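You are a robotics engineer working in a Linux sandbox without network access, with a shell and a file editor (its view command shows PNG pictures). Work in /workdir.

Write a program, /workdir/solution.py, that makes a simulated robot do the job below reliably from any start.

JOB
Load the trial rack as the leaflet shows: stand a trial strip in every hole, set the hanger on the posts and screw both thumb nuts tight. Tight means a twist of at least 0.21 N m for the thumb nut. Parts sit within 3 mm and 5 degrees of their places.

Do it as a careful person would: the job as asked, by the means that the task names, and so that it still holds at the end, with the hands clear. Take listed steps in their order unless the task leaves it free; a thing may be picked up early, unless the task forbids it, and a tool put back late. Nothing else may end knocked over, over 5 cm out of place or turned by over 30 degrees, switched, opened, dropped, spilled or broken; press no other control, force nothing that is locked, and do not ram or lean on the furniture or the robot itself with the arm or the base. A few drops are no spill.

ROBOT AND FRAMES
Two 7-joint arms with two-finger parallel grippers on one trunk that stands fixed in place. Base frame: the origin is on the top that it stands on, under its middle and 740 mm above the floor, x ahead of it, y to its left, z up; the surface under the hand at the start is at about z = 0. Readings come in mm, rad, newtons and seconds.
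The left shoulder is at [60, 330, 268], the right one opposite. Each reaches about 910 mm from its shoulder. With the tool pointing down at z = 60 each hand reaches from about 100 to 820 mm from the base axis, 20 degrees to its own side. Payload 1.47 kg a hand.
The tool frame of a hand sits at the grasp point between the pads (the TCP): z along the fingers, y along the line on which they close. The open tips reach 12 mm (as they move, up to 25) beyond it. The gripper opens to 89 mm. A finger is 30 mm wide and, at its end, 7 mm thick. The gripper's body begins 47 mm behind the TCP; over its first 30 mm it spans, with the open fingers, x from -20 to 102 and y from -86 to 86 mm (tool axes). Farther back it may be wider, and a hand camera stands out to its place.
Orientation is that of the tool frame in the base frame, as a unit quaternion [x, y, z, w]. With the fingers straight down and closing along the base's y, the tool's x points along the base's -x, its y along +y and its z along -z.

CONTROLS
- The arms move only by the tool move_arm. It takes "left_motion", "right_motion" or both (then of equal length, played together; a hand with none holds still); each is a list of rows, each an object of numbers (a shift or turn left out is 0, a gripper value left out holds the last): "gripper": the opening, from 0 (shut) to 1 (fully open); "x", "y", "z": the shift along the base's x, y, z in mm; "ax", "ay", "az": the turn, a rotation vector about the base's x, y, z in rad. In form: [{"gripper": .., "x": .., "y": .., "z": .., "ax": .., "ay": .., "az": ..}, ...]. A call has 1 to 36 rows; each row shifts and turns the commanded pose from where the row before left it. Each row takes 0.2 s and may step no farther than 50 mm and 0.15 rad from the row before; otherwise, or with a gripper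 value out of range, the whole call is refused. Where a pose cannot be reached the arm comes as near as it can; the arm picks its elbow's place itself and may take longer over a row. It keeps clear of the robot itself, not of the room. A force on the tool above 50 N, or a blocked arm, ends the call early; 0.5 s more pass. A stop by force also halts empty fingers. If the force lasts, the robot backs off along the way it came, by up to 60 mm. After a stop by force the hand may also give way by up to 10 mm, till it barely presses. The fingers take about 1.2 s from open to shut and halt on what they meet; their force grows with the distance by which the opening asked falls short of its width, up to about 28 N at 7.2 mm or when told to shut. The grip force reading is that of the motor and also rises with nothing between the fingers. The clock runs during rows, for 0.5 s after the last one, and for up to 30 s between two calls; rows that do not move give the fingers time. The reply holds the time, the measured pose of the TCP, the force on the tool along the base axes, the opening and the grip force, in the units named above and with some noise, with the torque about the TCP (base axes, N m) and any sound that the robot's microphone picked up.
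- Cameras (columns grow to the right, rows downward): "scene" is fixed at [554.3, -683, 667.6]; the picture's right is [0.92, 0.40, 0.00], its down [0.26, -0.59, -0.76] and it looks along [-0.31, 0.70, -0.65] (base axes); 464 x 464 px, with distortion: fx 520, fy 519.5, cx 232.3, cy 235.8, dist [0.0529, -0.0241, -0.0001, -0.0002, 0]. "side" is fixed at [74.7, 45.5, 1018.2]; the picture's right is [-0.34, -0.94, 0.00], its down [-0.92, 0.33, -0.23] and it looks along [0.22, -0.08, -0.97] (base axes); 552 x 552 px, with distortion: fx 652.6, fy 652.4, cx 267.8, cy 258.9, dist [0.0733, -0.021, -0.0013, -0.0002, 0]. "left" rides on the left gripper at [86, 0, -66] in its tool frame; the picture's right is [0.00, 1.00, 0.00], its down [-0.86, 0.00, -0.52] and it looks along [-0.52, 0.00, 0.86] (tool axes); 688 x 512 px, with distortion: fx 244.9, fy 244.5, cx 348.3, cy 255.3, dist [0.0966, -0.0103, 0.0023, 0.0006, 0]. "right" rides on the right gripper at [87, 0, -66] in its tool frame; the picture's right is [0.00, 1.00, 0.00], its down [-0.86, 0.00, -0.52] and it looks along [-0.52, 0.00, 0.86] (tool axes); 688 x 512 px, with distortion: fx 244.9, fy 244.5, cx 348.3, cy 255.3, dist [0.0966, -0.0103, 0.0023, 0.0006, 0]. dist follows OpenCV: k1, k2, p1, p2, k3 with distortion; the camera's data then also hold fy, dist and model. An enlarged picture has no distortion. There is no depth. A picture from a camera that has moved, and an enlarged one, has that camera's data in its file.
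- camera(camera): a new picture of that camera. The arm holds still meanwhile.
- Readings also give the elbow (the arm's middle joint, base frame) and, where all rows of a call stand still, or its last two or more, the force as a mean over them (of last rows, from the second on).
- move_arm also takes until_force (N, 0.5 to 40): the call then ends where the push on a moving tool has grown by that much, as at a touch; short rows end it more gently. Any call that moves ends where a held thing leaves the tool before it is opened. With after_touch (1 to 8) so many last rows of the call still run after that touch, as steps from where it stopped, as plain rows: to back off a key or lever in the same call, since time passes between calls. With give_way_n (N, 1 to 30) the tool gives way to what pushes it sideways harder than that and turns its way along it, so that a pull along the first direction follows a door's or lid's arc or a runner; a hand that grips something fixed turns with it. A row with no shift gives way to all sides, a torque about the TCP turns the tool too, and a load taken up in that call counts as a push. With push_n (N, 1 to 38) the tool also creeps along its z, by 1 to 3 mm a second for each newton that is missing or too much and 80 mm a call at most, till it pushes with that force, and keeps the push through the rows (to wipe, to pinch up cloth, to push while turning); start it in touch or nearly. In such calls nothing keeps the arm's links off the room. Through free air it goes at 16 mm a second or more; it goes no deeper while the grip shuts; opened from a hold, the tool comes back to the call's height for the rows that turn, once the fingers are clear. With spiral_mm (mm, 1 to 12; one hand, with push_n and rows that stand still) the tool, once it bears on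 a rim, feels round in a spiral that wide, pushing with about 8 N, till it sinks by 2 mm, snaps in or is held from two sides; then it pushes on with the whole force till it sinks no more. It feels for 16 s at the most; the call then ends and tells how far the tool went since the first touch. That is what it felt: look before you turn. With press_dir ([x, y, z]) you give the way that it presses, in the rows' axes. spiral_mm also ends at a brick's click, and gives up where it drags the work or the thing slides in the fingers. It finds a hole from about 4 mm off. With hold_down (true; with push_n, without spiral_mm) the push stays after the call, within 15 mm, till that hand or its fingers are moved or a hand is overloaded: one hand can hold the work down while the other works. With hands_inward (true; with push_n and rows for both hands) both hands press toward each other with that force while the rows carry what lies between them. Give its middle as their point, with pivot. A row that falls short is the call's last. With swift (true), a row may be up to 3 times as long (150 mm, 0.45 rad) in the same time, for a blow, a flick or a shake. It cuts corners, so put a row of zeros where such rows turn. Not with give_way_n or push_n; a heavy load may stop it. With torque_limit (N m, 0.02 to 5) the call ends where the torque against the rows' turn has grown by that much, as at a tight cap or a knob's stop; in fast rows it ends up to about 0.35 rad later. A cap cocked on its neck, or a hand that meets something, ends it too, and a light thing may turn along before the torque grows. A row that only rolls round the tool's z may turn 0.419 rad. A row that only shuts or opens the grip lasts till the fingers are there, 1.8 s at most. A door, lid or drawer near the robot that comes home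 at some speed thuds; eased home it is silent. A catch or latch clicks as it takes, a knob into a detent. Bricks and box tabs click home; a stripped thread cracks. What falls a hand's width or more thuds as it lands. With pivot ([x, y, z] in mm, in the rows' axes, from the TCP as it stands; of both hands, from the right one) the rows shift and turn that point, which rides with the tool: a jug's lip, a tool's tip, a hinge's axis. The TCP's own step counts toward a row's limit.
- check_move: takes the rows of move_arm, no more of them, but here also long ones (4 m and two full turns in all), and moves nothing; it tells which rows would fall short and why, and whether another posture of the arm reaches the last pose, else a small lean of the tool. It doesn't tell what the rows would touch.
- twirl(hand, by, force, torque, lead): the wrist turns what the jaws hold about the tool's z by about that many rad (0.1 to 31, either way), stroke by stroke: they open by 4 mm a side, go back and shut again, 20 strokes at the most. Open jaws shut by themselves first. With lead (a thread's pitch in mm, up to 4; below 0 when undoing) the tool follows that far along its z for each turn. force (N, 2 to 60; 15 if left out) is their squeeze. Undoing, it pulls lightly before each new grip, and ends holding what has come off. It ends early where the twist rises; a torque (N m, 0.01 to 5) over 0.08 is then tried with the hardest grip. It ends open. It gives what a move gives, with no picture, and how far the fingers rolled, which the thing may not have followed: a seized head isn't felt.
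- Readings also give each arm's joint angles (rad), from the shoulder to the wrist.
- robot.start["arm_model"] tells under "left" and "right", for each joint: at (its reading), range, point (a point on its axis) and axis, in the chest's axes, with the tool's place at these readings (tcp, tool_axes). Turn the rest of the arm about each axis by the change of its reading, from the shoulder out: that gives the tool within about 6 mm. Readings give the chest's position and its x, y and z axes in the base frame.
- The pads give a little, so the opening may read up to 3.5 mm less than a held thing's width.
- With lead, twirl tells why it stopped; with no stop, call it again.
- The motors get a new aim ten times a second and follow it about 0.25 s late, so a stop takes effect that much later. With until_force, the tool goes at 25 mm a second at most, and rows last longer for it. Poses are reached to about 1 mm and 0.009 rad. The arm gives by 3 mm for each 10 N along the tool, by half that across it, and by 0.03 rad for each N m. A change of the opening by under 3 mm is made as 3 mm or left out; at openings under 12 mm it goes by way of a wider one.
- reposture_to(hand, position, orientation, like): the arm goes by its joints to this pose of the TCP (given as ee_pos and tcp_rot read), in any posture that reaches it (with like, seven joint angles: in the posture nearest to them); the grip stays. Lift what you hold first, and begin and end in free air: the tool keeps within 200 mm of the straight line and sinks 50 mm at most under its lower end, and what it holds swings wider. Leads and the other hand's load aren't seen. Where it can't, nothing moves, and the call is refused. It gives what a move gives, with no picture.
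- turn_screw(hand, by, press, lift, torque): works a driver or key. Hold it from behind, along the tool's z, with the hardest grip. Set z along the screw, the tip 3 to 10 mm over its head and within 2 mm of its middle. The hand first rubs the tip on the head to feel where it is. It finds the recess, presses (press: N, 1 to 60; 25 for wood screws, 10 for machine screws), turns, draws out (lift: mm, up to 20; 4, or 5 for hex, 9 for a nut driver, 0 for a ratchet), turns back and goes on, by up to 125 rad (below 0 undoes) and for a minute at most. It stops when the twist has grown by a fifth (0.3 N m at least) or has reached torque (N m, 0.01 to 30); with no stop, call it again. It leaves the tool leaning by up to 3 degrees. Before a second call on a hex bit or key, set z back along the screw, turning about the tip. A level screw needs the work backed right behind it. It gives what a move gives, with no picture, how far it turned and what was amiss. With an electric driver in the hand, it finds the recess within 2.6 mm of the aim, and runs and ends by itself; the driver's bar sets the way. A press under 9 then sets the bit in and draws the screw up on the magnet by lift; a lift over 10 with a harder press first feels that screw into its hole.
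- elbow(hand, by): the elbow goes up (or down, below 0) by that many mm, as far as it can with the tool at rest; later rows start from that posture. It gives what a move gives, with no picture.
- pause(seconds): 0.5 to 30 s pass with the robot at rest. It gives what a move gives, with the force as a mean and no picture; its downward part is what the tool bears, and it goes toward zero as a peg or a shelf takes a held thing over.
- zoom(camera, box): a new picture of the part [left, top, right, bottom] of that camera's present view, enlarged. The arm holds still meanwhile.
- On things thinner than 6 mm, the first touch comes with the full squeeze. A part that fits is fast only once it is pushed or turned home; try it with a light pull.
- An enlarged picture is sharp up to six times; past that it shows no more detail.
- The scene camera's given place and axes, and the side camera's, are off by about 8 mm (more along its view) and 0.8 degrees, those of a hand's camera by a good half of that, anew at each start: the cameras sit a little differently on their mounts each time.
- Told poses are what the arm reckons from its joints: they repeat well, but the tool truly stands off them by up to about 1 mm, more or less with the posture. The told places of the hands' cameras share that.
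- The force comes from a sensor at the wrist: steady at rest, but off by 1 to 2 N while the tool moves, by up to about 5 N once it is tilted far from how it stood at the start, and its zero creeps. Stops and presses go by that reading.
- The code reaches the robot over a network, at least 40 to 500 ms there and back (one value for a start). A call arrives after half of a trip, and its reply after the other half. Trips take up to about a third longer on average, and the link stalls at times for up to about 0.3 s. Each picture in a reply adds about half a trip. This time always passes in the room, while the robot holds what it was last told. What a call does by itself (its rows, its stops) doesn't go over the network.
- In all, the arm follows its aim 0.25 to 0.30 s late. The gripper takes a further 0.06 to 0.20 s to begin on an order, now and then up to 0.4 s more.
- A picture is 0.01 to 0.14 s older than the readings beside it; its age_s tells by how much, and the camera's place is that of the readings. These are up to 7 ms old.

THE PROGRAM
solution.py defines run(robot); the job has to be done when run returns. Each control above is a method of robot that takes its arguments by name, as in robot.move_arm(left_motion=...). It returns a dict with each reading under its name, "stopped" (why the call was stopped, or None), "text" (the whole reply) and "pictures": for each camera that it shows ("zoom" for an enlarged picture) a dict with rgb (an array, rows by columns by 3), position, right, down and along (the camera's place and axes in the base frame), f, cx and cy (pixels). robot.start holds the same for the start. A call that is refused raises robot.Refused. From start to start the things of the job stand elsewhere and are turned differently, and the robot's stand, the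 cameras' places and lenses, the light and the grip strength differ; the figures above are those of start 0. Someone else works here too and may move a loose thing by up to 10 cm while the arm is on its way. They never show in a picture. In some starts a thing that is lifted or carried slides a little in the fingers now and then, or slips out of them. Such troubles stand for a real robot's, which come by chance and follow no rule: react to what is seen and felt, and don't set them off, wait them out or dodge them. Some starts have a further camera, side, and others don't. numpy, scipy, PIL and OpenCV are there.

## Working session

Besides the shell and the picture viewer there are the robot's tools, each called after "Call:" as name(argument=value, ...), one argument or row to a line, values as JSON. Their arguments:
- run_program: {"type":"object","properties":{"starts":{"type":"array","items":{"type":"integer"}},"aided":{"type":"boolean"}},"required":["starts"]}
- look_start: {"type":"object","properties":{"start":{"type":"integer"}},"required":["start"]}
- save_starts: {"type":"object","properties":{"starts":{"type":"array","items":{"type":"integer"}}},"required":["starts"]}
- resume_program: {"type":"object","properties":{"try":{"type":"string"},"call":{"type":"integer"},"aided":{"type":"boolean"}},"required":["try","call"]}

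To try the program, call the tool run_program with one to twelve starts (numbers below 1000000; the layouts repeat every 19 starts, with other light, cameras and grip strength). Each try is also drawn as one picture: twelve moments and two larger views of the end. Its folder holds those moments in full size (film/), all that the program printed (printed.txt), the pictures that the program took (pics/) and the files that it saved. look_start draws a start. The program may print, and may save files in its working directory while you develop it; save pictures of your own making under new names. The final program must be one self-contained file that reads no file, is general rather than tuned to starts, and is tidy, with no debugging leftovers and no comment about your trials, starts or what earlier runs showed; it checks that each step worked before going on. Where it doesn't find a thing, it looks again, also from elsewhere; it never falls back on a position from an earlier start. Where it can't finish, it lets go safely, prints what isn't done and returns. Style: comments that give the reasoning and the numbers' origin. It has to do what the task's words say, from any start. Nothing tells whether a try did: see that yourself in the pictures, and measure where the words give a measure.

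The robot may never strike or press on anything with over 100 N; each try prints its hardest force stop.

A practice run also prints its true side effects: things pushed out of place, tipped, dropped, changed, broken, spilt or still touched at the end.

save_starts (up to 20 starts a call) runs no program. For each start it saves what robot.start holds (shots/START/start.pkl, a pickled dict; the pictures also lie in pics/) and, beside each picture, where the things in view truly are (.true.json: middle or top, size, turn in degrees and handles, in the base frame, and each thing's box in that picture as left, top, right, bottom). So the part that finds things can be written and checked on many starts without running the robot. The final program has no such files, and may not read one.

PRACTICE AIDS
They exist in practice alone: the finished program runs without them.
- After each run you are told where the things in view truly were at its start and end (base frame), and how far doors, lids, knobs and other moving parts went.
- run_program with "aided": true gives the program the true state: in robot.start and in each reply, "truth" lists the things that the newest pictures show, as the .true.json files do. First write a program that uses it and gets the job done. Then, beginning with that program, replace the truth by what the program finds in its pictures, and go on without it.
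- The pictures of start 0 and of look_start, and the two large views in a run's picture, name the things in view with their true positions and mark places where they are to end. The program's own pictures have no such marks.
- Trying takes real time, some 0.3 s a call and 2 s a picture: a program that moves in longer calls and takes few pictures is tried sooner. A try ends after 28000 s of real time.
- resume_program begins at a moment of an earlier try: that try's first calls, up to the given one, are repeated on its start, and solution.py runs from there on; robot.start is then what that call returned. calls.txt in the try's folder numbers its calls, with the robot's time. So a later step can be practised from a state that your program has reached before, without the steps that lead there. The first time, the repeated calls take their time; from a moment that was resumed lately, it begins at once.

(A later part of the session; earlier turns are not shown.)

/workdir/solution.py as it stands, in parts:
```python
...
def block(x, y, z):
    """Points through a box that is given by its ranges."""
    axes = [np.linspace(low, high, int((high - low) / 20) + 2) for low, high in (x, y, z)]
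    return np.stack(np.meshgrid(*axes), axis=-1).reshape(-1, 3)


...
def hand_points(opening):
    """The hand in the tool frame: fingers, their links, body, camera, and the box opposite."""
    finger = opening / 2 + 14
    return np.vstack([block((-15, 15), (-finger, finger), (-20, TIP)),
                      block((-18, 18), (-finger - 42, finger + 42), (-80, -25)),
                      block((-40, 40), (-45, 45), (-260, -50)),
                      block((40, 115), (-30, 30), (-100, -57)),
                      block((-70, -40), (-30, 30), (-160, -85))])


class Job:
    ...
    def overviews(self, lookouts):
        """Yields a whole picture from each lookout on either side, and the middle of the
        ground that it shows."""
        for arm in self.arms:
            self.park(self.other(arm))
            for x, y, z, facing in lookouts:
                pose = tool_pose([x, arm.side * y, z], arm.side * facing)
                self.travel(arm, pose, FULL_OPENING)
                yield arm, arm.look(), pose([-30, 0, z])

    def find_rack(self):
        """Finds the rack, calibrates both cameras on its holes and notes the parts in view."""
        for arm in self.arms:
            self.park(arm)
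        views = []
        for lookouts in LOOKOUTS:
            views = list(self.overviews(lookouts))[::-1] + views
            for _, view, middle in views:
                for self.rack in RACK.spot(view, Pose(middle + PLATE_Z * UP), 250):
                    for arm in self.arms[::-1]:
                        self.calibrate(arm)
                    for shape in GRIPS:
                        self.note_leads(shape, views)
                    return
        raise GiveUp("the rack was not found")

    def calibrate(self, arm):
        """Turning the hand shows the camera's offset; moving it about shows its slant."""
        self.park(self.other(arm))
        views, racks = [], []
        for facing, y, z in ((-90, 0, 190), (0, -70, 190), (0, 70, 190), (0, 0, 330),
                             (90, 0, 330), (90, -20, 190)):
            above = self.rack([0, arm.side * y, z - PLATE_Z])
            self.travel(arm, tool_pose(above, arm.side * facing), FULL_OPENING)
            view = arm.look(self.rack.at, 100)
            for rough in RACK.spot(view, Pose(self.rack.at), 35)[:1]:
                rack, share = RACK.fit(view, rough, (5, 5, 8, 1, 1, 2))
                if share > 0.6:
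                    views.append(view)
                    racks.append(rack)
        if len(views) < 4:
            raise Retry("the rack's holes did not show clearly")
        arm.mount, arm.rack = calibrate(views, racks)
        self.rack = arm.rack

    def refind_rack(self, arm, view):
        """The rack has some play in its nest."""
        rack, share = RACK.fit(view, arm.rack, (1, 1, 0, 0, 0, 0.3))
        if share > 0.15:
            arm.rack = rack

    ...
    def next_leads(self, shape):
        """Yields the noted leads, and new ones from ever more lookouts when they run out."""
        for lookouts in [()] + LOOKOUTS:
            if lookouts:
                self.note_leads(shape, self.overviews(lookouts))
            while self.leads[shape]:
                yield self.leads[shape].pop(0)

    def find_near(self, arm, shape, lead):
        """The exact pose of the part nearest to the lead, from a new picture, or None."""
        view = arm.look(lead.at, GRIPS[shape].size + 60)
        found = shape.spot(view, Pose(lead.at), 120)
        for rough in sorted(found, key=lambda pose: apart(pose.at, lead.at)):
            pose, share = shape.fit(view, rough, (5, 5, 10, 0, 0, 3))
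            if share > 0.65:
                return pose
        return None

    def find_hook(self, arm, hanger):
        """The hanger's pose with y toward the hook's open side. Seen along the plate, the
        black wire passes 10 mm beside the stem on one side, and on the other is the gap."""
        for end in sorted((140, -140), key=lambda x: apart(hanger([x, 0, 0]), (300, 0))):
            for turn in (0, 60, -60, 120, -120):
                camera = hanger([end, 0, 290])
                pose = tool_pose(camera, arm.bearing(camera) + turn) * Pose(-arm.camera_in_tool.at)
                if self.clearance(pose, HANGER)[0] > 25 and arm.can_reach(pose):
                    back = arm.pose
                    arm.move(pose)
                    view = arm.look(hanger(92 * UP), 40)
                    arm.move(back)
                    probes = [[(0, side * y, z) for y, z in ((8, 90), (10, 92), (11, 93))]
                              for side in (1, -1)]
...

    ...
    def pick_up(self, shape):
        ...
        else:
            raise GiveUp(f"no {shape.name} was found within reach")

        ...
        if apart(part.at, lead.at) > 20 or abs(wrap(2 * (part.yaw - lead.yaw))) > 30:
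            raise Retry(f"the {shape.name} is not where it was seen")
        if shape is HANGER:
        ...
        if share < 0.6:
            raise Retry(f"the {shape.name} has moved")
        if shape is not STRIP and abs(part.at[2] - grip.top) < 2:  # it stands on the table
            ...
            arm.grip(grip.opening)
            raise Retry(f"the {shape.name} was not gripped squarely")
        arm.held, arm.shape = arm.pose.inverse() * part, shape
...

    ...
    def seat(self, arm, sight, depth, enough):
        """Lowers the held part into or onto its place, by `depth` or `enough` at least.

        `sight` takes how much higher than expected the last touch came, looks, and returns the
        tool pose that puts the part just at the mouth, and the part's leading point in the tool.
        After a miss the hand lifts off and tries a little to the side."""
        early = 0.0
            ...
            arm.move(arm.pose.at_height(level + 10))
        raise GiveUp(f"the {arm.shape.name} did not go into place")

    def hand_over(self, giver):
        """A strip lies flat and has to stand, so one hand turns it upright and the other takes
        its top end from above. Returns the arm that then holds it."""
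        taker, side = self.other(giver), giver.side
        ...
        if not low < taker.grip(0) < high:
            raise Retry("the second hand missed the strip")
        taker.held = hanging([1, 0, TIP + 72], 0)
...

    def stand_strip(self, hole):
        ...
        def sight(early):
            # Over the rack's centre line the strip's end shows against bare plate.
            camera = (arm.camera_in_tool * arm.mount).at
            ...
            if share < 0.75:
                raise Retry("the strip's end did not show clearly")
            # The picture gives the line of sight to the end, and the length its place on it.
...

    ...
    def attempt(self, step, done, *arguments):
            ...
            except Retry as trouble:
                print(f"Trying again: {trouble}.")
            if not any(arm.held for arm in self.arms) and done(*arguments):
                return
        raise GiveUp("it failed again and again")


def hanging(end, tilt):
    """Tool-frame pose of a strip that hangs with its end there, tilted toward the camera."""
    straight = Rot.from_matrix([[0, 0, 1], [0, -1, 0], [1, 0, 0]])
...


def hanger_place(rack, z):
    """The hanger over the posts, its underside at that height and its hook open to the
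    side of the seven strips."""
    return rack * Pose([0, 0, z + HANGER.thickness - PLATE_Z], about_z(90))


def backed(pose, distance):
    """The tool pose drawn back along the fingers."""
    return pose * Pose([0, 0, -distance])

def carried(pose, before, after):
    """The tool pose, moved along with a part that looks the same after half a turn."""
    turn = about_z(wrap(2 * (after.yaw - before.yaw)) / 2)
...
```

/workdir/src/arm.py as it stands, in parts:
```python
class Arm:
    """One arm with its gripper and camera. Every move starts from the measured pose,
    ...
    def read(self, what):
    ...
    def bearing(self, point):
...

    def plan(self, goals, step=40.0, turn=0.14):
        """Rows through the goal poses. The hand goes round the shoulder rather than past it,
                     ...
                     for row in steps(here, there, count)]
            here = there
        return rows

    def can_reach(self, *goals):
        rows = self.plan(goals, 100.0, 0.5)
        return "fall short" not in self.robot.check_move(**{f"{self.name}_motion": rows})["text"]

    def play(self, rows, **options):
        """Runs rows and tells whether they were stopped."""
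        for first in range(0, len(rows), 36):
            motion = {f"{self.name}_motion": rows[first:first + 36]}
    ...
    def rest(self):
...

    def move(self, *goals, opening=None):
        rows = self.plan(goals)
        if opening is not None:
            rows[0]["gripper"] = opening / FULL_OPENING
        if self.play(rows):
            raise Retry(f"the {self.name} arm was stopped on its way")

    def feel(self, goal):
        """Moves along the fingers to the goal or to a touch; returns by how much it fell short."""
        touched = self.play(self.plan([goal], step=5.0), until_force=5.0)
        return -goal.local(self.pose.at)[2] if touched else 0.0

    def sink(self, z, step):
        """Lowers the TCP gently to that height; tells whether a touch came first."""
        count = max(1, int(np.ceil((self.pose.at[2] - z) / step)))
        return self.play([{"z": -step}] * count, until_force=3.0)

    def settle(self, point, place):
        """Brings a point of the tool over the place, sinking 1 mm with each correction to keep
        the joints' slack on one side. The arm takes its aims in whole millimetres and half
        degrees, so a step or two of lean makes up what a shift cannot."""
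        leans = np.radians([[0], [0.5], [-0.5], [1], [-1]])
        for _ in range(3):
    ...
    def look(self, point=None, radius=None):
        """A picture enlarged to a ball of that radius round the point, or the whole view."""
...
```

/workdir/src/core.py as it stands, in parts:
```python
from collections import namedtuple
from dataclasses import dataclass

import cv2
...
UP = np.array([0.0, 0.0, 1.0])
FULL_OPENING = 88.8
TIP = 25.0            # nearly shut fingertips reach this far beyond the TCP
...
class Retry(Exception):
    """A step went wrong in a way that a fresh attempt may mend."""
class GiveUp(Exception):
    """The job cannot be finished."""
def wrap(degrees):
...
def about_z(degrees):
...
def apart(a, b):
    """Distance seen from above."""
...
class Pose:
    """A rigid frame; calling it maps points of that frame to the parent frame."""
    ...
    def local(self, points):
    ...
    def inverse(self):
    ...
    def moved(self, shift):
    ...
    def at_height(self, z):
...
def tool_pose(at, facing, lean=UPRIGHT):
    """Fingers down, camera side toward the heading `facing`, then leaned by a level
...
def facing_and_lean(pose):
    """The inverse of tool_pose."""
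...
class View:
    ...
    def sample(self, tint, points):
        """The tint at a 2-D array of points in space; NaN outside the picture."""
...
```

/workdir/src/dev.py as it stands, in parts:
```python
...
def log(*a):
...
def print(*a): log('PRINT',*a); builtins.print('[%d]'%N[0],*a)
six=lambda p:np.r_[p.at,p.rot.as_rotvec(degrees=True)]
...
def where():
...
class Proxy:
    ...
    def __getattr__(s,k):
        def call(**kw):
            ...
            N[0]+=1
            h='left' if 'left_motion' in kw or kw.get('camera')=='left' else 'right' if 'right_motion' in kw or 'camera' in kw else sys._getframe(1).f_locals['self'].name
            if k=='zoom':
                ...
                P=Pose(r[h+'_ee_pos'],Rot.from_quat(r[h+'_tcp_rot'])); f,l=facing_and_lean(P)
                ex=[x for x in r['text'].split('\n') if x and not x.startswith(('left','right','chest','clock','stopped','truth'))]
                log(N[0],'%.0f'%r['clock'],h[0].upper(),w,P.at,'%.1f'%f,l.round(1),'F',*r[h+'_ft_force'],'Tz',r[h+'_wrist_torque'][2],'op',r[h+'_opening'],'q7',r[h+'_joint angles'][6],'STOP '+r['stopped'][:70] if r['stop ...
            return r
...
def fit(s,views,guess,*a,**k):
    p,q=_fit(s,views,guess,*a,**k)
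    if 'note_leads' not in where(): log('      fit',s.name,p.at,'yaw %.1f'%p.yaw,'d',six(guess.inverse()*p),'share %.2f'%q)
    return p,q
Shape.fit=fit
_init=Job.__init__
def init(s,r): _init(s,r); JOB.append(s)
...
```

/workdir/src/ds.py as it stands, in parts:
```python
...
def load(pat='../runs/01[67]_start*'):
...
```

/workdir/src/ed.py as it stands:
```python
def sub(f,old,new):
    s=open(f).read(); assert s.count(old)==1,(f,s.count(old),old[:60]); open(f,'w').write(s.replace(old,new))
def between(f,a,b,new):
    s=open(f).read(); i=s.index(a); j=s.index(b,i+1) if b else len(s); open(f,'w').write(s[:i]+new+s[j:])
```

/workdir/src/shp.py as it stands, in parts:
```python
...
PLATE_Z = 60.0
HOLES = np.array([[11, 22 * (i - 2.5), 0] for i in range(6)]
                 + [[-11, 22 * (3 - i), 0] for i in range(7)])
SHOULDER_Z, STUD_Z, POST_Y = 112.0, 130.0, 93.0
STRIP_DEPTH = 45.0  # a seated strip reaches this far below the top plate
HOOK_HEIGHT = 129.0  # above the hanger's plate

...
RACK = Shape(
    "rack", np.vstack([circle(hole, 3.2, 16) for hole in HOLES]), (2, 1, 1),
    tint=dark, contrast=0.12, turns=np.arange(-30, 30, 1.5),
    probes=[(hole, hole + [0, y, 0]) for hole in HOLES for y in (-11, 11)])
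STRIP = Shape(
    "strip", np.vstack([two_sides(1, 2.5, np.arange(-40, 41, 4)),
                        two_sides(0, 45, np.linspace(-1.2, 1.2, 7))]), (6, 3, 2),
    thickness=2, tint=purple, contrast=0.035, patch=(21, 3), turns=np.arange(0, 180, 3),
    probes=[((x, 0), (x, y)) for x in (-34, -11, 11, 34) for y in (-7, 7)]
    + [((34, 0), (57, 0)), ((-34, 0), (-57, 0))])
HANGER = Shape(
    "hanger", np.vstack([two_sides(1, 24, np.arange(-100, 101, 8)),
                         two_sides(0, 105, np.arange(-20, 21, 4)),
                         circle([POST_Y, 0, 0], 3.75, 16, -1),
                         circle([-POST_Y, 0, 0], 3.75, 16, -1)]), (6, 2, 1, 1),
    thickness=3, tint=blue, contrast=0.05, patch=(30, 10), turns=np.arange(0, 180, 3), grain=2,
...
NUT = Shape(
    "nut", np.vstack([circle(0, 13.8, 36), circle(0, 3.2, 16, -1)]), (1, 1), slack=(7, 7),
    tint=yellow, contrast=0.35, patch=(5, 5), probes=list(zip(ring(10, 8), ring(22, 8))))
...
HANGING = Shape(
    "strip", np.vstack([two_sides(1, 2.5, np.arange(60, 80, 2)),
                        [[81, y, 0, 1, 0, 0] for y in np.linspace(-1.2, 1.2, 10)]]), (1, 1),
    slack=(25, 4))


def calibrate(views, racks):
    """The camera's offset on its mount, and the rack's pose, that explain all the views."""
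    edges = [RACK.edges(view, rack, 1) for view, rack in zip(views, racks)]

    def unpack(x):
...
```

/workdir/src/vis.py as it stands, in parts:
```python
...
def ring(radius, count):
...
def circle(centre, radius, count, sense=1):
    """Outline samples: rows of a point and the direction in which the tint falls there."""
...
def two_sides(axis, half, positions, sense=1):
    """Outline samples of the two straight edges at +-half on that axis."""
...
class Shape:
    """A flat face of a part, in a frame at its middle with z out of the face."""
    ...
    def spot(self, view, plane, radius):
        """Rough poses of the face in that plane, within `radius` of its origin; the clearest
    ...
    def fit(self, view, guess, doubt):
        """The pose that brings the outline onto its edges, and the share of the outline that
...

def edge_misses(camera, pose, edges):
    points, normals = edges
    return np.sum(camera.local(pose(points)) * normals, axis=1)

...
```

View /workdir/v/m1.png

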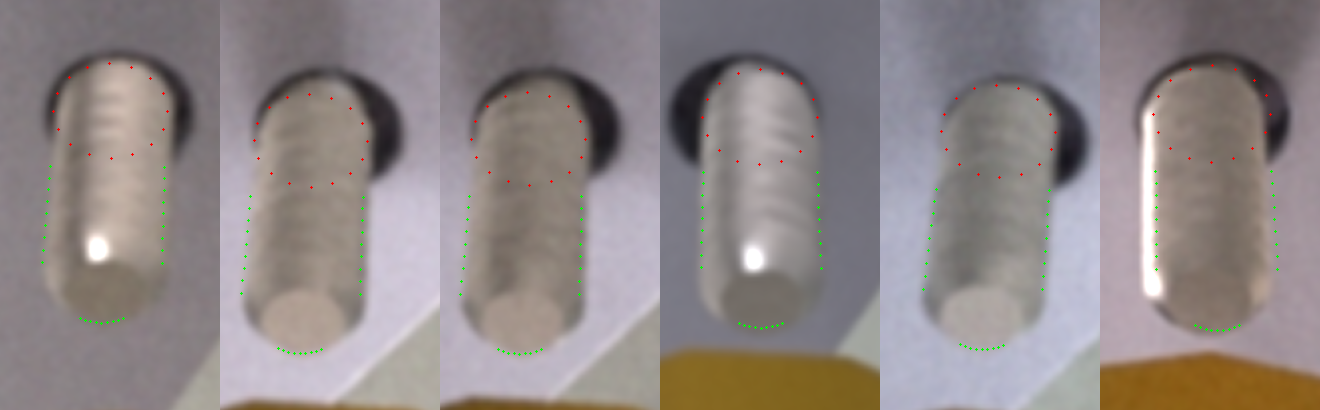

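```bash
cd /workdir/src; mkdir -p old1; cp *.py old1/; python3 - <<'E'
from ed import *
sub('shp.py','''two_sides(1, 2.5, np.arange(-40, 41, 4)),
                        two_sides(0, 45, np.linspace(-1.2, 1.2, 7))]), (6, 3, 2),
    thickness=2, tint''','''two_sides(1, 2.3, np.arange(-40, 41, 4)),
                        two_sides(0, 44.9, np.linspace(-1.2, 1.2, 7))]), (6, 3, 2),
    tint''')
sub('shp.py','two_sides(1, 2.5, np.arange(60, 80, 2))','two_sides(1, 2.15, np.arange(60, 80, 2))')
sub('shp.py','''    slack=(25, 4))
''','''    slack=(25, 4))
# A stud's silhouette, in a frame at its top with x away from the camera. Steel is yellower than
# the hanger behind it.
STUD = Shape(
    "stud", np.vstack([[[0, 2.9 * side, -z, 0, side, 0] for side in (1, -1) for z in range(2, 11)],
                       circle(0, 2.1, 48)[np.arange(-4, 5)]]), (4, 2, 2), tint=yellow)
''')
sub('vis.py','''

def edge_misses(''','''
    def fit_lower(self, view, highest, doubt):
        """The best fit of a face that may lie up to about 12 mm below the given pose."""
        return max((self.fit(view, highest.moved(-sag * UP), doubt) for sag in (0, 3, 6, 9, 12)),
                   key=lambda result: result[1])


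def edge_misses(''')
sub('arm.py','def plan(self, goals, step=40.0, turn=0.14):','def plan(self, goals, opening=None, step=40.0, turn=0.14):')
between('arm.py','''            here = there
        return rows''','    def play(','''            here = there
        if opening:
            rows[0]["gripper"] = opening / FULL_OPENING
        return rows

    def can_reach(self, *goals, opening=None):
        rows = self.plan(goals, opening, 100.0, 0.5)
        return "fall short" not in self.robot.check_move(**{f"{self.name}_motion": rows})["text"]

''')
between('arm.py','    def move(','    def settle(','''    def move(self, *goals, opening=None):
        stopped = self.play(self.plan(goals, opening))
        miss = goals[-1].inverse() * self.pose
        if stopped or np.linalg.norm(miss.at) > 6 or miss.rot.magnitude() > 0.07:
            raise Retry(f"the {self.name} hand did not arrive")

    def raise_elbow(self):
        """Left alone, the elbow wanders sideways from trip to trip, toward mast or furniture."""
        self.readings.update(self.robot.elbow(hand=self.name, by=200))

    def feel(self, goal):
        """Moves along the fingers to the goal or to a touch; returns by how much it fell short."""
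        self.play(self.plan([goal], step=5.0), until_force=5.0)
        return -goal.local(self.pose.at)[2]

    def sink(self, z, step):
        """Lowers the TCP gently to that height; tells whether a touch came first."""
        depth = max(1, round(self.pose.at[2] - z))
        rows = [{"z": -min(step, left)} for left in range(depth, 0, -step)]
        return self.play(rows, until_force=3.0)

''')
E
cat > job.py <<'E'


# top: height of the face when the part lies where expected. rise: TCP above that face in the
# grip. facings: of the camera, from the part's x. leans: the ways in which the hand may lean, from
# the camera's side. opening: before the grip. widths: the opening that shows a good grip.
# hover: TCP above the grip for the last look. size: radius of that look.
Grip = namedtuple("Grip", "top rise facings leans opening widths hover size")
GRIPS = {STRIP: Grip(10, 18, (0, 180), (0, 90, -90, 180), 15, (3.3, 6.5), 55, 65),
         HANGER: Grip(3, 85, (90, 270), (0, 180), 40, (14, 18), 85, 125),
         NUT: Grip(14, 13, range(0, 360, 20), (0,), 44, (24, 30), 55, 35)}


def block(x, y, z):
    """Points through a box that is given by its ranges."""
    axes = [np.linspace(low, high, int((high - low) / 20) + 2) for low, high in (x, y, z)]
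    return np.stack(np.meshgrid(*axes), axis=-1).reshape(-1, 3)


def outside_box(points, half_x, half_y, top):
    return np.max(np.c_[np.abs(points[:, :2]) - [half_x, half_y], points[:, 2] - top], axis=1).min()


def hand_points(opening):
    """The hand in the tool frame: fingers, their links, body, camera, and the box opposite."""
    finger = opening / 2 + 14
    return np.vstack([block((-15, 15), (-finger, finger), (-20, TIP)),
                      block((-18, 18), (-finger - 42, finger + 42), (-80, -25)),
                      block((-40, 40), (-45, 45), (-260, -50)),
                      block((40, 115), (-30, 30), (-100, -57)),
                      block((-70, -40), (-30, 30), (-160, -85))])


class Job:
    def __init__(self, robot):
        self.robot = robot
        readings = dict(robot.start)
        self.arms = [Arm(robot, name, readings) for name in ("left", "right")]
        self.rack = None
        self.hanger = None  # where it was last seen or put
        self.leads = {shape: [] for shape in GRIPS}  # rough poses of parts, yet to be checked
        self.blocked = []   # grips on the way to which the hand met something
        self.source = None  # the tool's pose when it gripped the present part
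        self.twists = {1: 0.0, -1: 0.0}  # the most that each nut has borne

    def other(self, arm):
        return self.arms[arm is self.arms[0]]

    def holder(self):
        return next((arm for arm in self.arms if arm.held), None)

    # ---- getting about

    def route(self, arm, goal):
        """Out along the fingers, across and in, so that what hangs there clears posts and hook."""
        highest = max(STUD_Z, HOOK_HEIGHT + (self.hanger.at[2] if self.hanger else 0))
        hang = max(TIP, arm.held(arm.shape.outline[:, :3])[:, 2].max()) if arm.held else TIP
        safe = highest + hang + 25
        ends = [backed(pose, (pose.at[2] - safe) / pose.axes[2, 2]) for pose in (arm.pose, goal)
                if pose.at[2] < safe - 5 and pose.axes[2, 2] < -0.5]
        return [goal] if apart(arm.pose.at, goal.at) < 5 else ends + [goal]

    def travel(self, arm, goal, opening=None):
        arm.move(*self.route(arm, goal), opening=opening)

    def park(self, *arms):
        for arm in arms:
            home = tool_pose([290, arm.side * 420, 330], arm.side * 90)
            if np.linalg.norm(arm.pose.at - home.at) > 30:
                self.travel(arm, home)
                arm.raise_elbow()

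    def clearance(self, pose, shape):
        """How far the hand stays from rack, hanger, mast and arm bases."""
        points = pose(hand_points(GRIPS[shape].opening))
        at_rack = self.rack.local(points)
        gaps = [outside_box(at_rack, 48, 125, 25 - PLATE_Z), outside_box(at_rack, 31, 105, 0),
                outside_box(at_rack, 24, 105, STUD_Z - PLATE_Z),
                outside_box(points, 55, 42, 115), outside_box(points, 20, 20, 1000)]
        gaps += [np.hypot(*(points - arm.shoulder)[:, :2].T).min() - 55 for arm in self.arms]
        if self.hanger and shape is not HANGER:
            at_hanger = self.hanger.local(points)
            gaps += [outside_box(at_hanger, 55, 8, 35), outside_box(at_hanger, 8, 21, HOOK_HEIGHT)]
        return min(gaps)

    def leaflet_clearance(self, pose, shape):
        """The same for the leaflet, a slope of 45 degrees that begins 125 to 195 mm beyond the
        rack, at its worst: just behind the part, or just beside one that lies farther out."""
        x, y, z = self.rack.local(pose(hand_points(GRIPS[shape].opening))).T
        part = self.rack.local(pose([0, 0, GRIPS[shape].rise]))
        free = part[0] + 35 - x if part[0] < 160 else np.sign(part[1]) * (y - part[1]) + 45
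        return np.maximum((z + PLATE_Z - x + 125) / np.sqrt(2), free).min()

    # ---- finding things

    def overviews(self, lookouts):
        """Yields a whole picture from each lookout on either side, and the middle of the
        ground that it shows."""
        for arm in self.arms:
            self.park(self.other(arm))
            for x, y, z, facing in lookouts:
                pose = tool_pose([x, arm.side * y, z], arm.side * facing)
                self.travel(arm, pose, FULL_OPENING)
                yield arm, arm.look(), pose([-30, 0, z])

    def find_rack(self):
        """Finds the rack, calibrates both cameras on its holes and notes the parts in view."""
        self.park(*self.arms)
        views = []
        for lookouts in LOOKOUTS:
            views = list(self.overviews(lookouts))[::-1] + views
            for _, view, middle in views:
                for self.rack in RACK.spot(view, Pose(middle + PLATE_Z * UP), 250):
                    for arm in self.arms[::-1]:
                        self.calibrate(arm)
                    for shape in GRIPS:
                        self.note_leads(shape, views)
                    return
        raise GiveUp("the rack was not found")

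    def calibrate(self, arm):
        """Turning the hand shows the camera's offset; moving it about shows its slant."""
        self.park(self.other(arm))
        views, racks = [], []
        for facing, y, z in ((-90, 0, 190), (0, -70, 190), (0, 70, 190), (0, 0, 330),
                             (90, 0, 330), (90, -20, 190)):
            above = self.rack([0, arm.side * y, z - PLATE_Z])
            self.travel(arm, tool_pose(above, arm.side * facing), FULL_OPENING)
            view = arm.look(self.rack.at, 100)
            for rough in RACK.spot(view, Pose(self.rack.at), 35)[:1]:
                rack, share = RACK.fit(view, rough, (5, 5, 8, 1, 1, 2))
                if share > 0.6:
                    views.append(view)
                    racks.append(rack)
        if len(views) < 4:
            raise Retry("the rack's holes did not show clearly")
        arm.mount, arm.rack = calibrate(views, racks)
        self.rack = arm.rack

    def refind_rack(self, arm, view):
        """The rack has some play in its nest."""
        rack, share = RACK.fit(view, arm.rack, (1, 1, 0, 0, 0, 0.3))
        if share > 0.15:
            arm.rack = rack

    def note_leads(self, shape, views):
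        leads = self.leads[shape] = []
        for arm, view, middle in views:
            view.pose = view.told * arm.mount
            for rough in shape.spot(view, Pose(middle + GRIPS[shape].top * UP), 330):
                known = any(np.all(np.abs(lead.local(rough.at)[:2]) < [25, 14]) for lead in leads)
                if apart(rough.at, self.rack.at) < KIT_RADIUS and not known:
                    leads.append(rough)
        if shape is STRIP:  # tray by tray, freeing the far end first
            leads.sort(key=lambda lead: (lead.at[1] > 0, -lead.at[0]))
        else:
            leads.sort(key=lambda lead: apart(lead.at, self.rack.at))
        if shape is HANGER and leads:
            self.hanger = leads[0]

    def next_leads(self, shape):
        """Yields the noted leads, and new ones from ever more lookouts when they run out."""
        for lookouts in [()] + LOOKOUTS:
            if lookouts:
                self.note_leads(shape, self.overviews(lookouts))
            while self.leads[shape]:
                yield self.leads[shape].pop(0)

    def find_near(self, arm, shape, lead):
        """The exact pose of the part nearest to the lead, from a new picture, or None."""
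        view = arm.look(lead.at, GRIPS[shape].size + 60)
        found = shape.spot(view, Pose(lead.at), 120)
        for rough in sorted(found, key=lambda pose: apart(pose.at, lead.at)):
            pose, share = shape.fit(view, rough, (5, 5, 10, 0, 0, 3))
            if share > 0.65:
                return pose
        return None

    def find_hook(self, arm, hanger):
        """The hanger's pose with y toward the hook's open side. Seen along the plate, the
        black wire passes 10 mm beside the stem on one side, and on the other is the gap."""
        for end in sorted((140, -140), key=lambda x: apart(hanger([x, 0, 0]), (300, 0))):
            for turn in (0, 60, -60, 120, -120):
                camera = hanger([end, 0, 290])
                pose = tool_pose(camera, arm.bearing(camera) + turn) * Pose(-arm.camera_in_tool.at)
                if self.clearance(pose, HANGER) > 25 and arm.can_reach(pose):
                    back = arm.pose
                    arm.move(pose)
                    view = arm.look(hanger(92 * UP), 40)
                    arm.move(back)
                    probes = [[(0, side * y, z) for y, z in ((8, 90), (10, 92), (11, 93))]
                              for side in (1, -1)]
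                    gap, wire = view.sample(dark, hanger(probes)).mean(axis=1)
                    return hanger * Pose([0, 0, 0], about_z(180 if gap > wire else 0))
        return hanger

    def refind_held(self, arm, view, doubt):
        """A part settles a little as it is gripped, and may slide down while it is carried."""
        part, share = arm.shape.fit_lower(view, arm.pose * arm.held, doubt)
        if share < 0.45:
            raise Retry(f"the {arm.shape.name} did not show clearly in the hand")
        arm.held = arm.pose.inverse() * part

    # ---- picking up

    def choose_grip(self, shape, part):
        """The best arm and tool pose for gripping the part, or None. Upright if possible; close
        to the shoulder or the leaflet the hand has to lean away."""
        grip = GRIPS[shape]
        leans = [(0, 0), *product((10, 15, 20, 25, 30), grip.leans)]
        options = []
        for facing, (slant, way) in product(part.yaw + np.array(grip.facings), leans):
            lean = slant * about_z(facing + way).apply([0, 1, 0])[:2]
            pose = backed(tool_pose(part.at, facing, lean), grip.rise)
            gap = self.clearance(pose, shape)
            if gap < 0 or any(apart(pose.at, old.at) < 5 and np.allclose(pose.axes, old.axes, atol=0.15)
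                              for old in self.blocked):
                continue
            gap = min(gap, self.leaflet_clearance(pose, shape), 12)
            for arm in self.arms:
                roll = abs(wrap(facing - arm.bearing(pose.at)))
                radius = apart(backed(pose, 250).at, arm.shoulder)  # of the wrist
                if roll < 168 and 155 < radius < 750:
                    options.append((slant - gap + roll / 30 + radius / 20, arm, pose))
        for _, arm, pose in sorted(options, key=lambda option: option[0])[:40]:
            if arm.can_reach(*self.route(arm, backed(pose, 170)), pose, opening=grip.opening):
                return arm, pose
        return None

    def pick_up(self, shape):
        """Finds such a part and grips it, unless one is in hand; returns the arm."""
        if self.holder():
            return self.holder()
        grip = GRIPS[shape]
        for lead in self.next_leads(shape):
            self.park(*self.arms)
            choice = self.choose_grip(shape, lead)
            if choice:
                arm, pose = choice
                self.travel(arm, backed(pose, 170), grip.opening)
                part = self.find_near(arm, shape, lead)
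                if part:
                    break
        else:
            raise GiveUp(f"no {shape.name} was found within reach")

        self.leads[shape].insert(0, part)
        if apart(part.at, lead.at) > 20 or abs(wrap(2 * (part.yaw - lead.yaw))) > 30:
            raise Retry(f"the {shape.name} is not where it was seen")
        if shape is HANGER:
            part = self.hanger = self.find_hook(arm, part)
        self.reach_in(arm, carried(pose, lead, part), grip.hover)
        part, share = shape.fit(arm.look(part.at, grip.size), part, (3, 3, 3, 0, 0, 2))
        if share < 0.6:
            raise Retry(f"the {shape.name} has moved")
        goal = carried(pose, lead, part)
        arm.move(backed(goal, grip.hover - 5))
        self.reach_in(arm, goal, 0)
        if not grip.widths[0] < arm.grip(0) < grip.widths[1]:
            arm.grip(grip.opening)
            raise Retry(f"the {shape.name} was not gripped squarely")
        # The pads centre the part and square it up.
        arm.held = Pose(arm.pose.local(part.at) * [1, 0, 1], goal.rot.inv() * part.rot)
        arm.shape, self.source = shape, goal
        self.leads[shape].pop(0)
        return arm

    def reach_in(self, arm, goal, short):
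        """Goes gently to a grip, or to short of it. Fingertips may rest on the table there."""
        if arm.feel(backed(goal, short)) > 8:
            self.blocked.append(goal)
            raise Retry("the hand met something on its way to a part")

    def put_back(self):
        """Lets go of the part in hand, if any, where it was picked up."""
        arm = self.holder()
        if arm:
            pose = self.source
            if arm.shape is HANGING:
                pose = tool_pose(pose.at + 65 * UP, arm.bearing(pose.at))
            self.park(self.other(arm))
            self.travel(arm, backed(pose, 50))
            arm.sink(pose.at[2] - 10, 3)
            arm.grip(arm.read("opening") + 12)
            self.park(arm)

    # ---- fitting

    def seat(self, arm, sight, depth, enough):
        """Lowers the held part into or onto its place, by `depth` or `enough` at least.

        `sight` takes how much higher than expected the last touch came, looks, and returns the
        tool pose that puts the part just at the mouth, and the part's leading point in the tool.
        After a miss the hand lifts off and tries a little to the side."""
        early = 0.0
        offsets = np.vstack([np.zeros((2, 3)), ring(0.8, 6), ring(1.6, 10)])
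        for number, offset in enumerate(offsets):
            if number % 4 == 0 or abs(early) > 0.8:
                mouth, point = sight(early)
            level = mouth.at[2]
            arm.move(mouth.moved(offset).at_height(arm.pose.at[2]))
            if not arm.sink(level + 7, 5):
                arm.settle(point, mouth(point) + offset)
                if not arm.sink(level - 4, 1):
                    arm.sink(level - depth - 2, 2)
            sunk = level - arm.pose.at[2]
            if sunk > enough:
                return
            early = -sunk if sunk < 4 else 0.0
            arm.move(arm.pose.at_height(level + early + 12))
        raise Retry(f"the {arm.shape.name} did not go into place")

    def hand_over(self, giver):
        """A strip lies flat and has to stand, so one hand turns it upright and the other takes
        its top end from above. Returns the arm that then holds it."""
        taker, side = self.other(giver), giver.side
        ahead = np.sign(giver.held.axes[0, 0])  # the end at the camera's side goes down
        lying = Pose([330, self.rack.at[1] + side * 190, 250], about_z(side * ahead * 90))
        standing = Pose(lying.at, Rot.from_euler("x", -side * 90, degrees=True) * lying.rot)
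        self.park(taker)
        giver.move(*self.route(giver, lying * giver.held.inverse()), standing * giver.held.inverse())
        top = giver.pose(giver.held([-ahead * 45, 0, -1]))
        pose = tool_pose(top + taker.rack.at - giver.rack.at + (TIP - 18) * UP, -side * 90)
        self.travel(taker, backed(pose, 45), 22)
        taker.move(pose)
        low, high = GRIPS[STRIP].widths
        if not low < taker.grip(0) < high:
            taker.grip(22)
            taker.move(backed(pose, 45))
            raise Retry("the second hand missed the strip")
        taker.held, taker.shape = hanging([1, 0, TIP + 72], 0), HANGING
        giver.grip(GRIPS[STRIP].opening)
        taker.move(pose.moved([0, -side * 100, 0]))
        return taker

    def stand_strip(self, hole):
        arm = self.pick_up(STRIP)
        if arm.shape is STRIP:
            arm = self.hand_over(arm)
        self.park(self.other(arm))
        facing = arm.rack.yaw + arm.side * 90

        def sight(early):
            # Over the rack's centre line the strip's end shows against bare plate.
            camera = (arm.camera_in_tool * arm.mount).at
            backdrop = arm.rack([0, arm.side * np.clip(arm.side * hole[1] - 32, -45, 26), 0])
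            end = arm.held([81, 0, 0])
            self.travel(arm, tool_pose(backdrop, facing) * Pose(-end - 0.38 * (end - camera)))
            view = arm.look(arm.pose(end + [15, 0, 0]), 50)
            self.refind_rack(arm, view)
            seen, share = HANGING.fit(view, arm.pose * arm.held, (2, 2, 0, 0, 0, 0))
            if share < 0.75:
                raise Retry("the strip's end did not show clearly")
            # The picture gives the line of sight to the end, and the length its place on it.
            ray = arm.pose.local(seen([81, 0, 0])) - camera
            end = camera + ray * (end[2] + early - camera[2]) / ray[2]
            tilt = np.degrees(np.arctan2(end[0] - 1, end[2] - TIP + 9))
            tilt -= np.clip(tilt, -1.5, 1.5)  # that much may be the handover's sideways error
            arm.held = hanging(end, tilt)
            end = arm.held([81, 0, -1])
            upright = Pose([0, 0, 0], Rot.from_euler("y", -tilt, degrees=True))
            return tool_pose(arm.rack(hole), facing) * upright * Pose(-end), end

        self.seat(arm, sight, STRIP_DEPTH, 38)
        arm.grip(12.5)
        arm.move(arm.pose.at_height(200))

    def strip_stands(self, hole):
        arm = self.nearest_arm()
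        self.travel(arm, tool_pose(arm.rack(hole + 140 * UP), arm.rack.yaw + arm.side * 90))
        view = arm.look(arm.rack(hole), 60)
        probes = hole + np.array([[(x, 0, z) for z in range(14, 30)] for x in (0, -5.5, 5.5)])
        middle, *sides = view.sample(colour, arm.rack(probes)).mean(axis=1)
        return np.linalg.norm(middle - sides, axis=1).min() > 0.2

    def nearest_arm(self):
        arm = min(self.arms, key=lambda arm: apart(arm.pose.at, self.rack.at))
        self.park(self.other(arm))
        return arm

    def set_hanger(self):
        arm = self.pick_up(HANGER)
        self.hanger = None

        def sight(_):
            self.travel(arm, hanger_place(arm.rack, STUD_Z + 25) * arm.held.inverse())
            view = arm.look(arm.pose(arm.held.at), 100)
            self.refind_rack(arm, view)
            self.refind_held(arm, view, (3, 3, 3, 1, 1, 2))
            return hanger_place(arm.rack, STUD_Z) * arm.held.inverse(), arm.held.at

        self.seat(arm, sight, STUD_Z - SHOULDER_Z, 15)
        self.hanger = hanger_place(arm.rack, SHOULDER_Z)
        arm.grip(36)

    def hanger_sits(self):
        arm = self.nearest_arm()
        place = self.hanger = hanger_place(arm.rack, SHOULDER_Z)
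        facing = arm.rack.yaw + (0 if abs(arm.pose.yaw) < 90 else 180)
        self.travel(arm, tool_pose(place(180 * UP), facing) * Pose([50, 0, 0]))
        view = arm.look(place.at - 20 * UP, 100)
        seen, share = HANGER.fit(view, place, (2, 2, 3, 0, 2, 1))
        return share > 0.35 and np.linalg.norm(seen.at - place.at) < 4

    def start_nut(self, end):
        arm = self.pick_up(NUT)
        facing = np.mean(free_arc(arm, end))

        def sight(_):
            # A little short of the stud, so that the same picture shows both.
            level = Pose([0, 0, 0], arm.held.rot.inv())
            rot = about_z(facing - level.yaw) * level.rot
            stud = Pose(stud_top(arm.rack, end), about_z(facing + 180))
            self.travel(arm, Pose(stud([12, 0, 22]), rot) * Pose(-arm.held([0, 0, -14])))
            view = arm.look(stud([6, 0, 18]), 50)
            self.refind_held(arm, view, (2, 2, 2, 0, 0, 0))
            seen, share = STUD.fit(view, stud, (2, 2, 0, 0, 0, 0))
            bore = arm.held([0, 0, -14])
            return Pose((seen if share > 0.7 else stud).at, rot) * Pose(-bore), bore

        self.seat(arm, sight, 9, 6)
        arm.grip(37)

    def find_nut(self, end):
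        """The pose of the nut on the post at that end, or None. The arm from the other side
        looks, because it has the longer stroke for turning that nut."""
        arm = self.arms[end > 0]
        self.park(self.other(arm))
        stud = stud_top(arm.rack, end)
        self.travel(arm, tool_pose(stud + 80 * UP, np.mean(free_arc(arm, end))), 37)
        nut, share = NUT.fit_lower(arm.look(stud, 35), Pose(stud + 8 * UP), (2, 2, 3, 0, 0, 0))
        return nut if share > 0.6 and apart(nut.at, stud) < 5 else None

    def tighten(self, end):
        arm = self.arms[end > 0]
        nut = self.find_nut(end)
        if not nut:
            raise Retry("the nut did not show on its post")
        first, last = free_arc(arm, end)
        goal = tool_pose(nut.at, first).at_height(SHOULDER_Z + TIP + 7)
        arm.move(backed(goal, 35))
        if arm.feel(goal) > 3:
            raise Retry("the fingers did not go round the nut")
        arm.settle([0, 0, TIP], nut.at)
        for _ in range(int(10 * 360 / (first - last))):
            arm.grip(0)
            snug = arm.turn(last - first, 0.15, torque_limit=0.1)
            arm.grip(37)
            arm.turn((first - arm.pose.yaw + 20) % 360 - 20, 0.4)
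            if snug:
                break
        arm.rest()
        zero = arm.read("wrist_torque")[2]
        arm.grip(0)
        for _ in range(30):
            arm.turn(-4, 0.03)
            self.twists[end] = max(self.twists[end], arm.read("wrist_torque")[2] - zero)
            if self.twists[end] > 0.33:
                break
        arm.grip(37)

    def nut_tight(self, end):
        if self.twists[end] < 0.27:
            return False
        nut = self.find_nut(end) or self.find_nut(end)
        if not nut or nut.at[2] > SHOULDER_Z + 17 + 3:
            raise GiveUp("the nut is tight, but it was not seen down on the hanger")
        return True

    def attempt(self, step, done, *arguments):
        """Repeats the step until it is seen to be done. A part that fails twice is gripped anew."""
        for number in range(9):
            try:
                if number and not self.holder() and done(*arguments):
                    return
                if number % 2 == 0:
                    self.put_back()
                if number < 8:
                    step(*arguments)
            except (Retry, self.robot.Refused) as trouble:
                print(f"Trying again: {trouble}.")
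                for arm in self.arms:
                    arm.raise_elbow()
        raise GiveUp("it failed again and again")


def hanging(end, tilt):
    """Tool-frame pose of a strip that hangs with its end there, tilted toward the camera."""
    straight = Rot.from_matrix([[0, 0, 1], [0, -1, 0], [1, 0, 0]])
    return Pose(end, Rot.from_euler("y", tilt, degrees=True) * straight) * Pose([-81, 0, 0])


def hanger_place(rack, z):
    """The hanger over the posts, its underside at that height and its hook open to the
    side of the seven strips."""
    return rack * Pose([0, 0, z + HANGER.thickness - PLATE_Z], about_z(90))


def stud_top(rack, end):
    return rack([0, end * POST_Y, STUD_Z - PLATE_Z])


def free_arc(arm, end):
    """The longest clockwise run of facings over the post at that end in which the camera stays
    50 degrees from the hook, and the wrist 20 degrees from its stop."""
    outward = arm.bearing(stud_top(arm.rack, end))
    hook = wrap(arm.rack.yaw - end * 90 - outward)
    return max(outward + np.array([(155, hook + 50), (hook - 50, -155)]),
               key=lambda arc: arc[0] - arc[1])


def backed(pose, distance):
    """The tool pose drawn back along the fingers."""
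    return pose * Pose([0, 0, -distance])


def carried(pose, before, after):
    """The tool pose, moved along with a part that looks the same after half a turn."""
    turn = about_z(wrap(2 * (after.yaw - before.yaw)) / 2)
    return Pose(after.at, turn) * pose.moved(-before.at)


KIT_RADIUS = 470.0
# TCP places (x, y, z) and facings for the left hand; mirrored for the right.
LOOKOUTS = [[(290, 420, 330, 90), (290, 170, 330, 90)],
            [(500, 330, 330, 90), (470, 110, 330, 90), (190, 110, 330, 90)],
            [(290, 420, 290, 0), (290, 230, 290, 0), (290, 60, 290, 0)]]


def run(robot):
    job = Job(robot)
    steps = [("finding the rack", job.find_rack, lambda: all(arm.rack for arm in job.arms))]
    steps += [(f"strip {number}", job.stand_strip, job.strip_stands, hole)
              for number, hole in enumerate(HOLES, 1)]
    steps += [("the hanger", job.set_hanger, job.hanger_sits)]
    for name, end in (("left", 1), ("right", -1)):
        steps += [(f"putting on the {name} nut", job.start_nut, job.find_nut, end),
                  (f"tightening the {name} nut", job.tighten, job.nut_tight, end)]
    try:
        while steps:
            job.attempt(*steps[0][1:])
            steps.pop(0)
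        print("Done: the rack is loaded and both nuts are tight.")
    except GiveUp as reason:
        print(f"Stopped, because {reason}. Not done: {', '.join(step[0] for step in steps)}.")
    with suppress(Retry, robot.Refused):
        job.put_back()
    for arm in job.arms:
        with suppress(Retry, robot.Refused):
            job.park(arm)
E
python3 - <<'E'
from ed import *
sub('core.py','from dataclasses import dataclass\n','from contextlib import suppress\nfrom dataclasses import dataclass\nfrom itertools import product\n')
sub('dev.py',"'q7',r[h+'_joint angles'][6],","'q','%.1f,%.1f,%.1f'%tuple(np.array(r[h+'_joint angles'])[[0,2,6]]),'el',*np.round(r[h+'_elbow']).astype(int),")
sub('dev.py',"'stopped','truth')","'stopped','truth','head')")
sub('dev.py',"h='left' if 'left_motion' in kw","h=kw['hand'] if 'hand' in kw else 'left' if 'left_motion' in kw")
sub('dev.py',"if 'note_leads' not in where(): log(","if 'fit_lower' not in where(): log(")
sub('dev.py',"_init=Job.__init__","""_fl=Shape.fit_lower
def fit_lower(s,views,guess,*a,**k):
    p,q=_fl(s,views,guess,*a,**k); log('      fit',s.name,p.at,'yaw %.1f'%p.yaw,'d',six(guess.inverse()*p),'share %.2f'%q)
    return p,q
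Shape.fit_lower=fit_lower
_init=Job.__init__""")
E
cat > t6.py <<'E'
def test(robot):
    job = Job(robot)
    job.attempt(job.find_rack, lambda: True)
    L=job.leads[STRIP]; job.leads[STRIP]=[L[0],L[5],L[-1]]
    for hole in HOLES[[0,1,6]]: job.attempt(job.stand_strip, job.strip_stands, hole)
    job.attempt(job.set_hanger, job.hanger_sits)
    for end in (1,-1):
        job.attempt(job.start_nut, job.find_nut, end); job.attempt(job.tighten, job.nut_tight, end)
    job.park(*job.arms); print(job.twists)
E
./mk.sh t6.py
cat > g1.py <<'E'
import pickle,glob,json
exec(open('../solution.py').read().split('# ---------------- dev')[0])
np.set_printoptions(precision=0,suppress=True)
class R: pass
for s in range(19):
    r=R(); r.start=pickle.load(open(f'../shots/{s}/start.pkl','rb')); r.check_move=lambda **k:{'text':''}
    T={}
    for f in glob.glob(f'../shots/{s}/pics/*.true.json'):
        for t in json.load(open(f))['things']: T[(t['name'],tuple(t['centre']))]=t
    st=np.array([k[1] for k in T if 'strip' in k[0]]); m=st[:,1].mean(); l=st[st[:,1]>m]; rr=st[st[:,1]<m]
    j=Job(r); j.rack=Pose([round(st[:,0].mean()/50)*50+5,(l[:,1].mean()+rr[:,1].mean())/2,60])
    H=[Pose([*k[1][:2],3],about_z(t['yaw'])) for k,t in T.items() if 'hanger' in k[0]][0]; o=[]
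    for k,t in T.items():
        sh=STRIP if 'strip' in k[0] else NUT if 'nut' in k[0] else HANGER
        j.hanger=hanger_place(j.rack,112) if sh is NUT else H
        c=j.choose_grip(sh,Pose([*k[1][:2],15 if sh is STRIP else GRIPS[sh].top],about_z(0 if sh is NUT else t['yaw'])))
        if not c: o.append((k,'NONE')); continue
        f,le=facing_and_lean(c[1]); g=j.clearance(c[1],sh),j.leaflet_clearance(c[1],sh); le=np.linalg.norm(le)
        if sh is not STRIP or le>1 or min(g)<12 or c[0].side*k[1][1]<0: o.append('%s(%d,%d) %s f%d l%d g%d/%d'%(sh.name[0],*k[1][:2],c[0].name[0],f,round(le),min(g[0],99),min(g[1],99)))
    print(s,*o,sep=' | ')
E
time python3 g1.py
```

```text
0 | s(368,-255) r f83 l0 g11/68 | h(124,-46) r f-13 l0 g23/99 | n(217,-35) r f59 l0 g24/99 | n(572,-225) r f-80 l0 g89/-2
1 | s(368,211) l f-89 l0 g11/34 | s(317,-253) r f85 l0 g10/69 | h(169,-38) r f2 l0 g15/99 | n(148,144) l f-59 l0 g42/99 | n(109,-233) r f59 l15 g11/99
2 | s(368,211) l f-89 l0 g11/34 | h(204,-51) r f-4 l0 g15/99 | n(234,103) l f160 l15 g6/99 | n(112,-82) r f20 l0 g11/99
3 | s(362,-204) r f81 l0 g10/72 | h(188,-34) r f130 l0 g36/99 | n(474,5) l f-40 l0 g22/-12 | n(194,128) l f-59 l0 g36/99
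4 | s(367,-203) r f85 l0 g10/69 | h(201,-9) r f33 l0 g17/99 | n(442,142) l f-19 l0 g1/2 | n(90,-157) r f80 l0 g22/99
5 | s(360,211) l f-91 l0 g11/39 | h(199,-34) r f4 l0 g15/99 | n(107,-183) r f80 l10 g41/99 | n(96,95) l f-80 l0 g5/99
6 | s(418,161) l f-89 l0 g11/34 | h(230,-100) r f0 l0 g15/99 | n(259,41) r f119 l0 g9/99 | n(159,-91) r f59 l0 g27/99
7 | s(367,-203) r f85 l0 g11/69 | s(401,-203) r f85 l0 g11/45 | h(251,37) l f0 l0 g15/99 | n(196,195) l f-40 l0 g24/99 | n(489,-77) l f-160 l0 g9/0
8 | s(316,262) l f-89 l0 g11/99 | s(367,-203) r f85 l0 g11/69 | s(401,-203) r f85 l0 g11/45 | h(235,29) l f2 l0 g15/99 | n(209,193) l f-40 l0 g14/99 | n(437,85) l f0 l10 g6/-13
9 | s(418,211) l f-89 l0 g11/34 | h(113,-135) r f108 l0 g28/99 | n(599,234) l f99 l20 g99/13 | n(460,-119) r f40 l0 g10/-2
10 | s(367,-153) r f85 l0 g10/69 | s(401,-153) r f85 l0 g10/45 | h(205,54) l f-26 l0 g15/99 | n(377,428) l f20 l0 g99/48 | n(462,87) l f-40 l0 g10/-3
11 | s(368,211) l f-89 l0 g11/34 | h(158,11) l f-2 l0 g15/99 | n(129,209) l f-59 l10 g32/99 | n(40,-147) r f40 l0 g32/99
12 | s(367,-203) r f85 l0 g10/69 | s(401,-203) r f85 l0 g10/45 | h(134,-104) r f106 l0 g30/99 | n(221,145) l f-59 l0 g24/99 | n(411,-284) r f0 l0 g99/26
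13 | s(368,111) l f-89 l0 g11/34 | h(131,-179) r f-5 l0 g32/99 | n(169,10) l f-80 l0 g25/99 | n(392,-218) r f-59 l0 g0/0
14 | s(392,314) l f-83 l0 g11/51 | s(371,-153) r f83 l0 g9/66 | s(401,-153) r f85 l0 g10/45 | h(249,63) l f-2 l0 g15/99 | n(183,269) l f-20 l10 g26/99 | n(140,49) l f-40 l0 g21/99
15 | s(368,161) l f-89 l0 g11/34 | h(171,-41) r f7 l0 g15/99 | n(363,303) l f0 l0 g99/25 | n(69,-163) r f59 l0 g36/99
16 | s(318,111) l f-89 l0 g11/34 | s(170,-359) r f-92 l10 g1/99 | s(199,-358) r f-92 l10 g22/99 | s(355,-353) r f-83 l0 g60/11 | h(140,-55) r f0 l0 g15/99 | n(69,-217) r f80 l10 g6/99 | n(377,-177) r f-140 l0 g2/-6
17 | s(368,161) l f-89 l0 g11/34 | h(176,-61) r f-1 l0 g15/99 | n(407,34) l f-40 l0 g7/0 | n(68,-180) r f59 l10 g35/99
18 | s(368,211) l f-89 l0 g11/34 | h(183,-39) r f-22 l0 g15/99 | n(428,-4) r f40 l0 g26/-15 | n(94,112) l f-80 l0 g19/99
real	0m16.309s
user	0m16.241s
sys	0m0.085s
```

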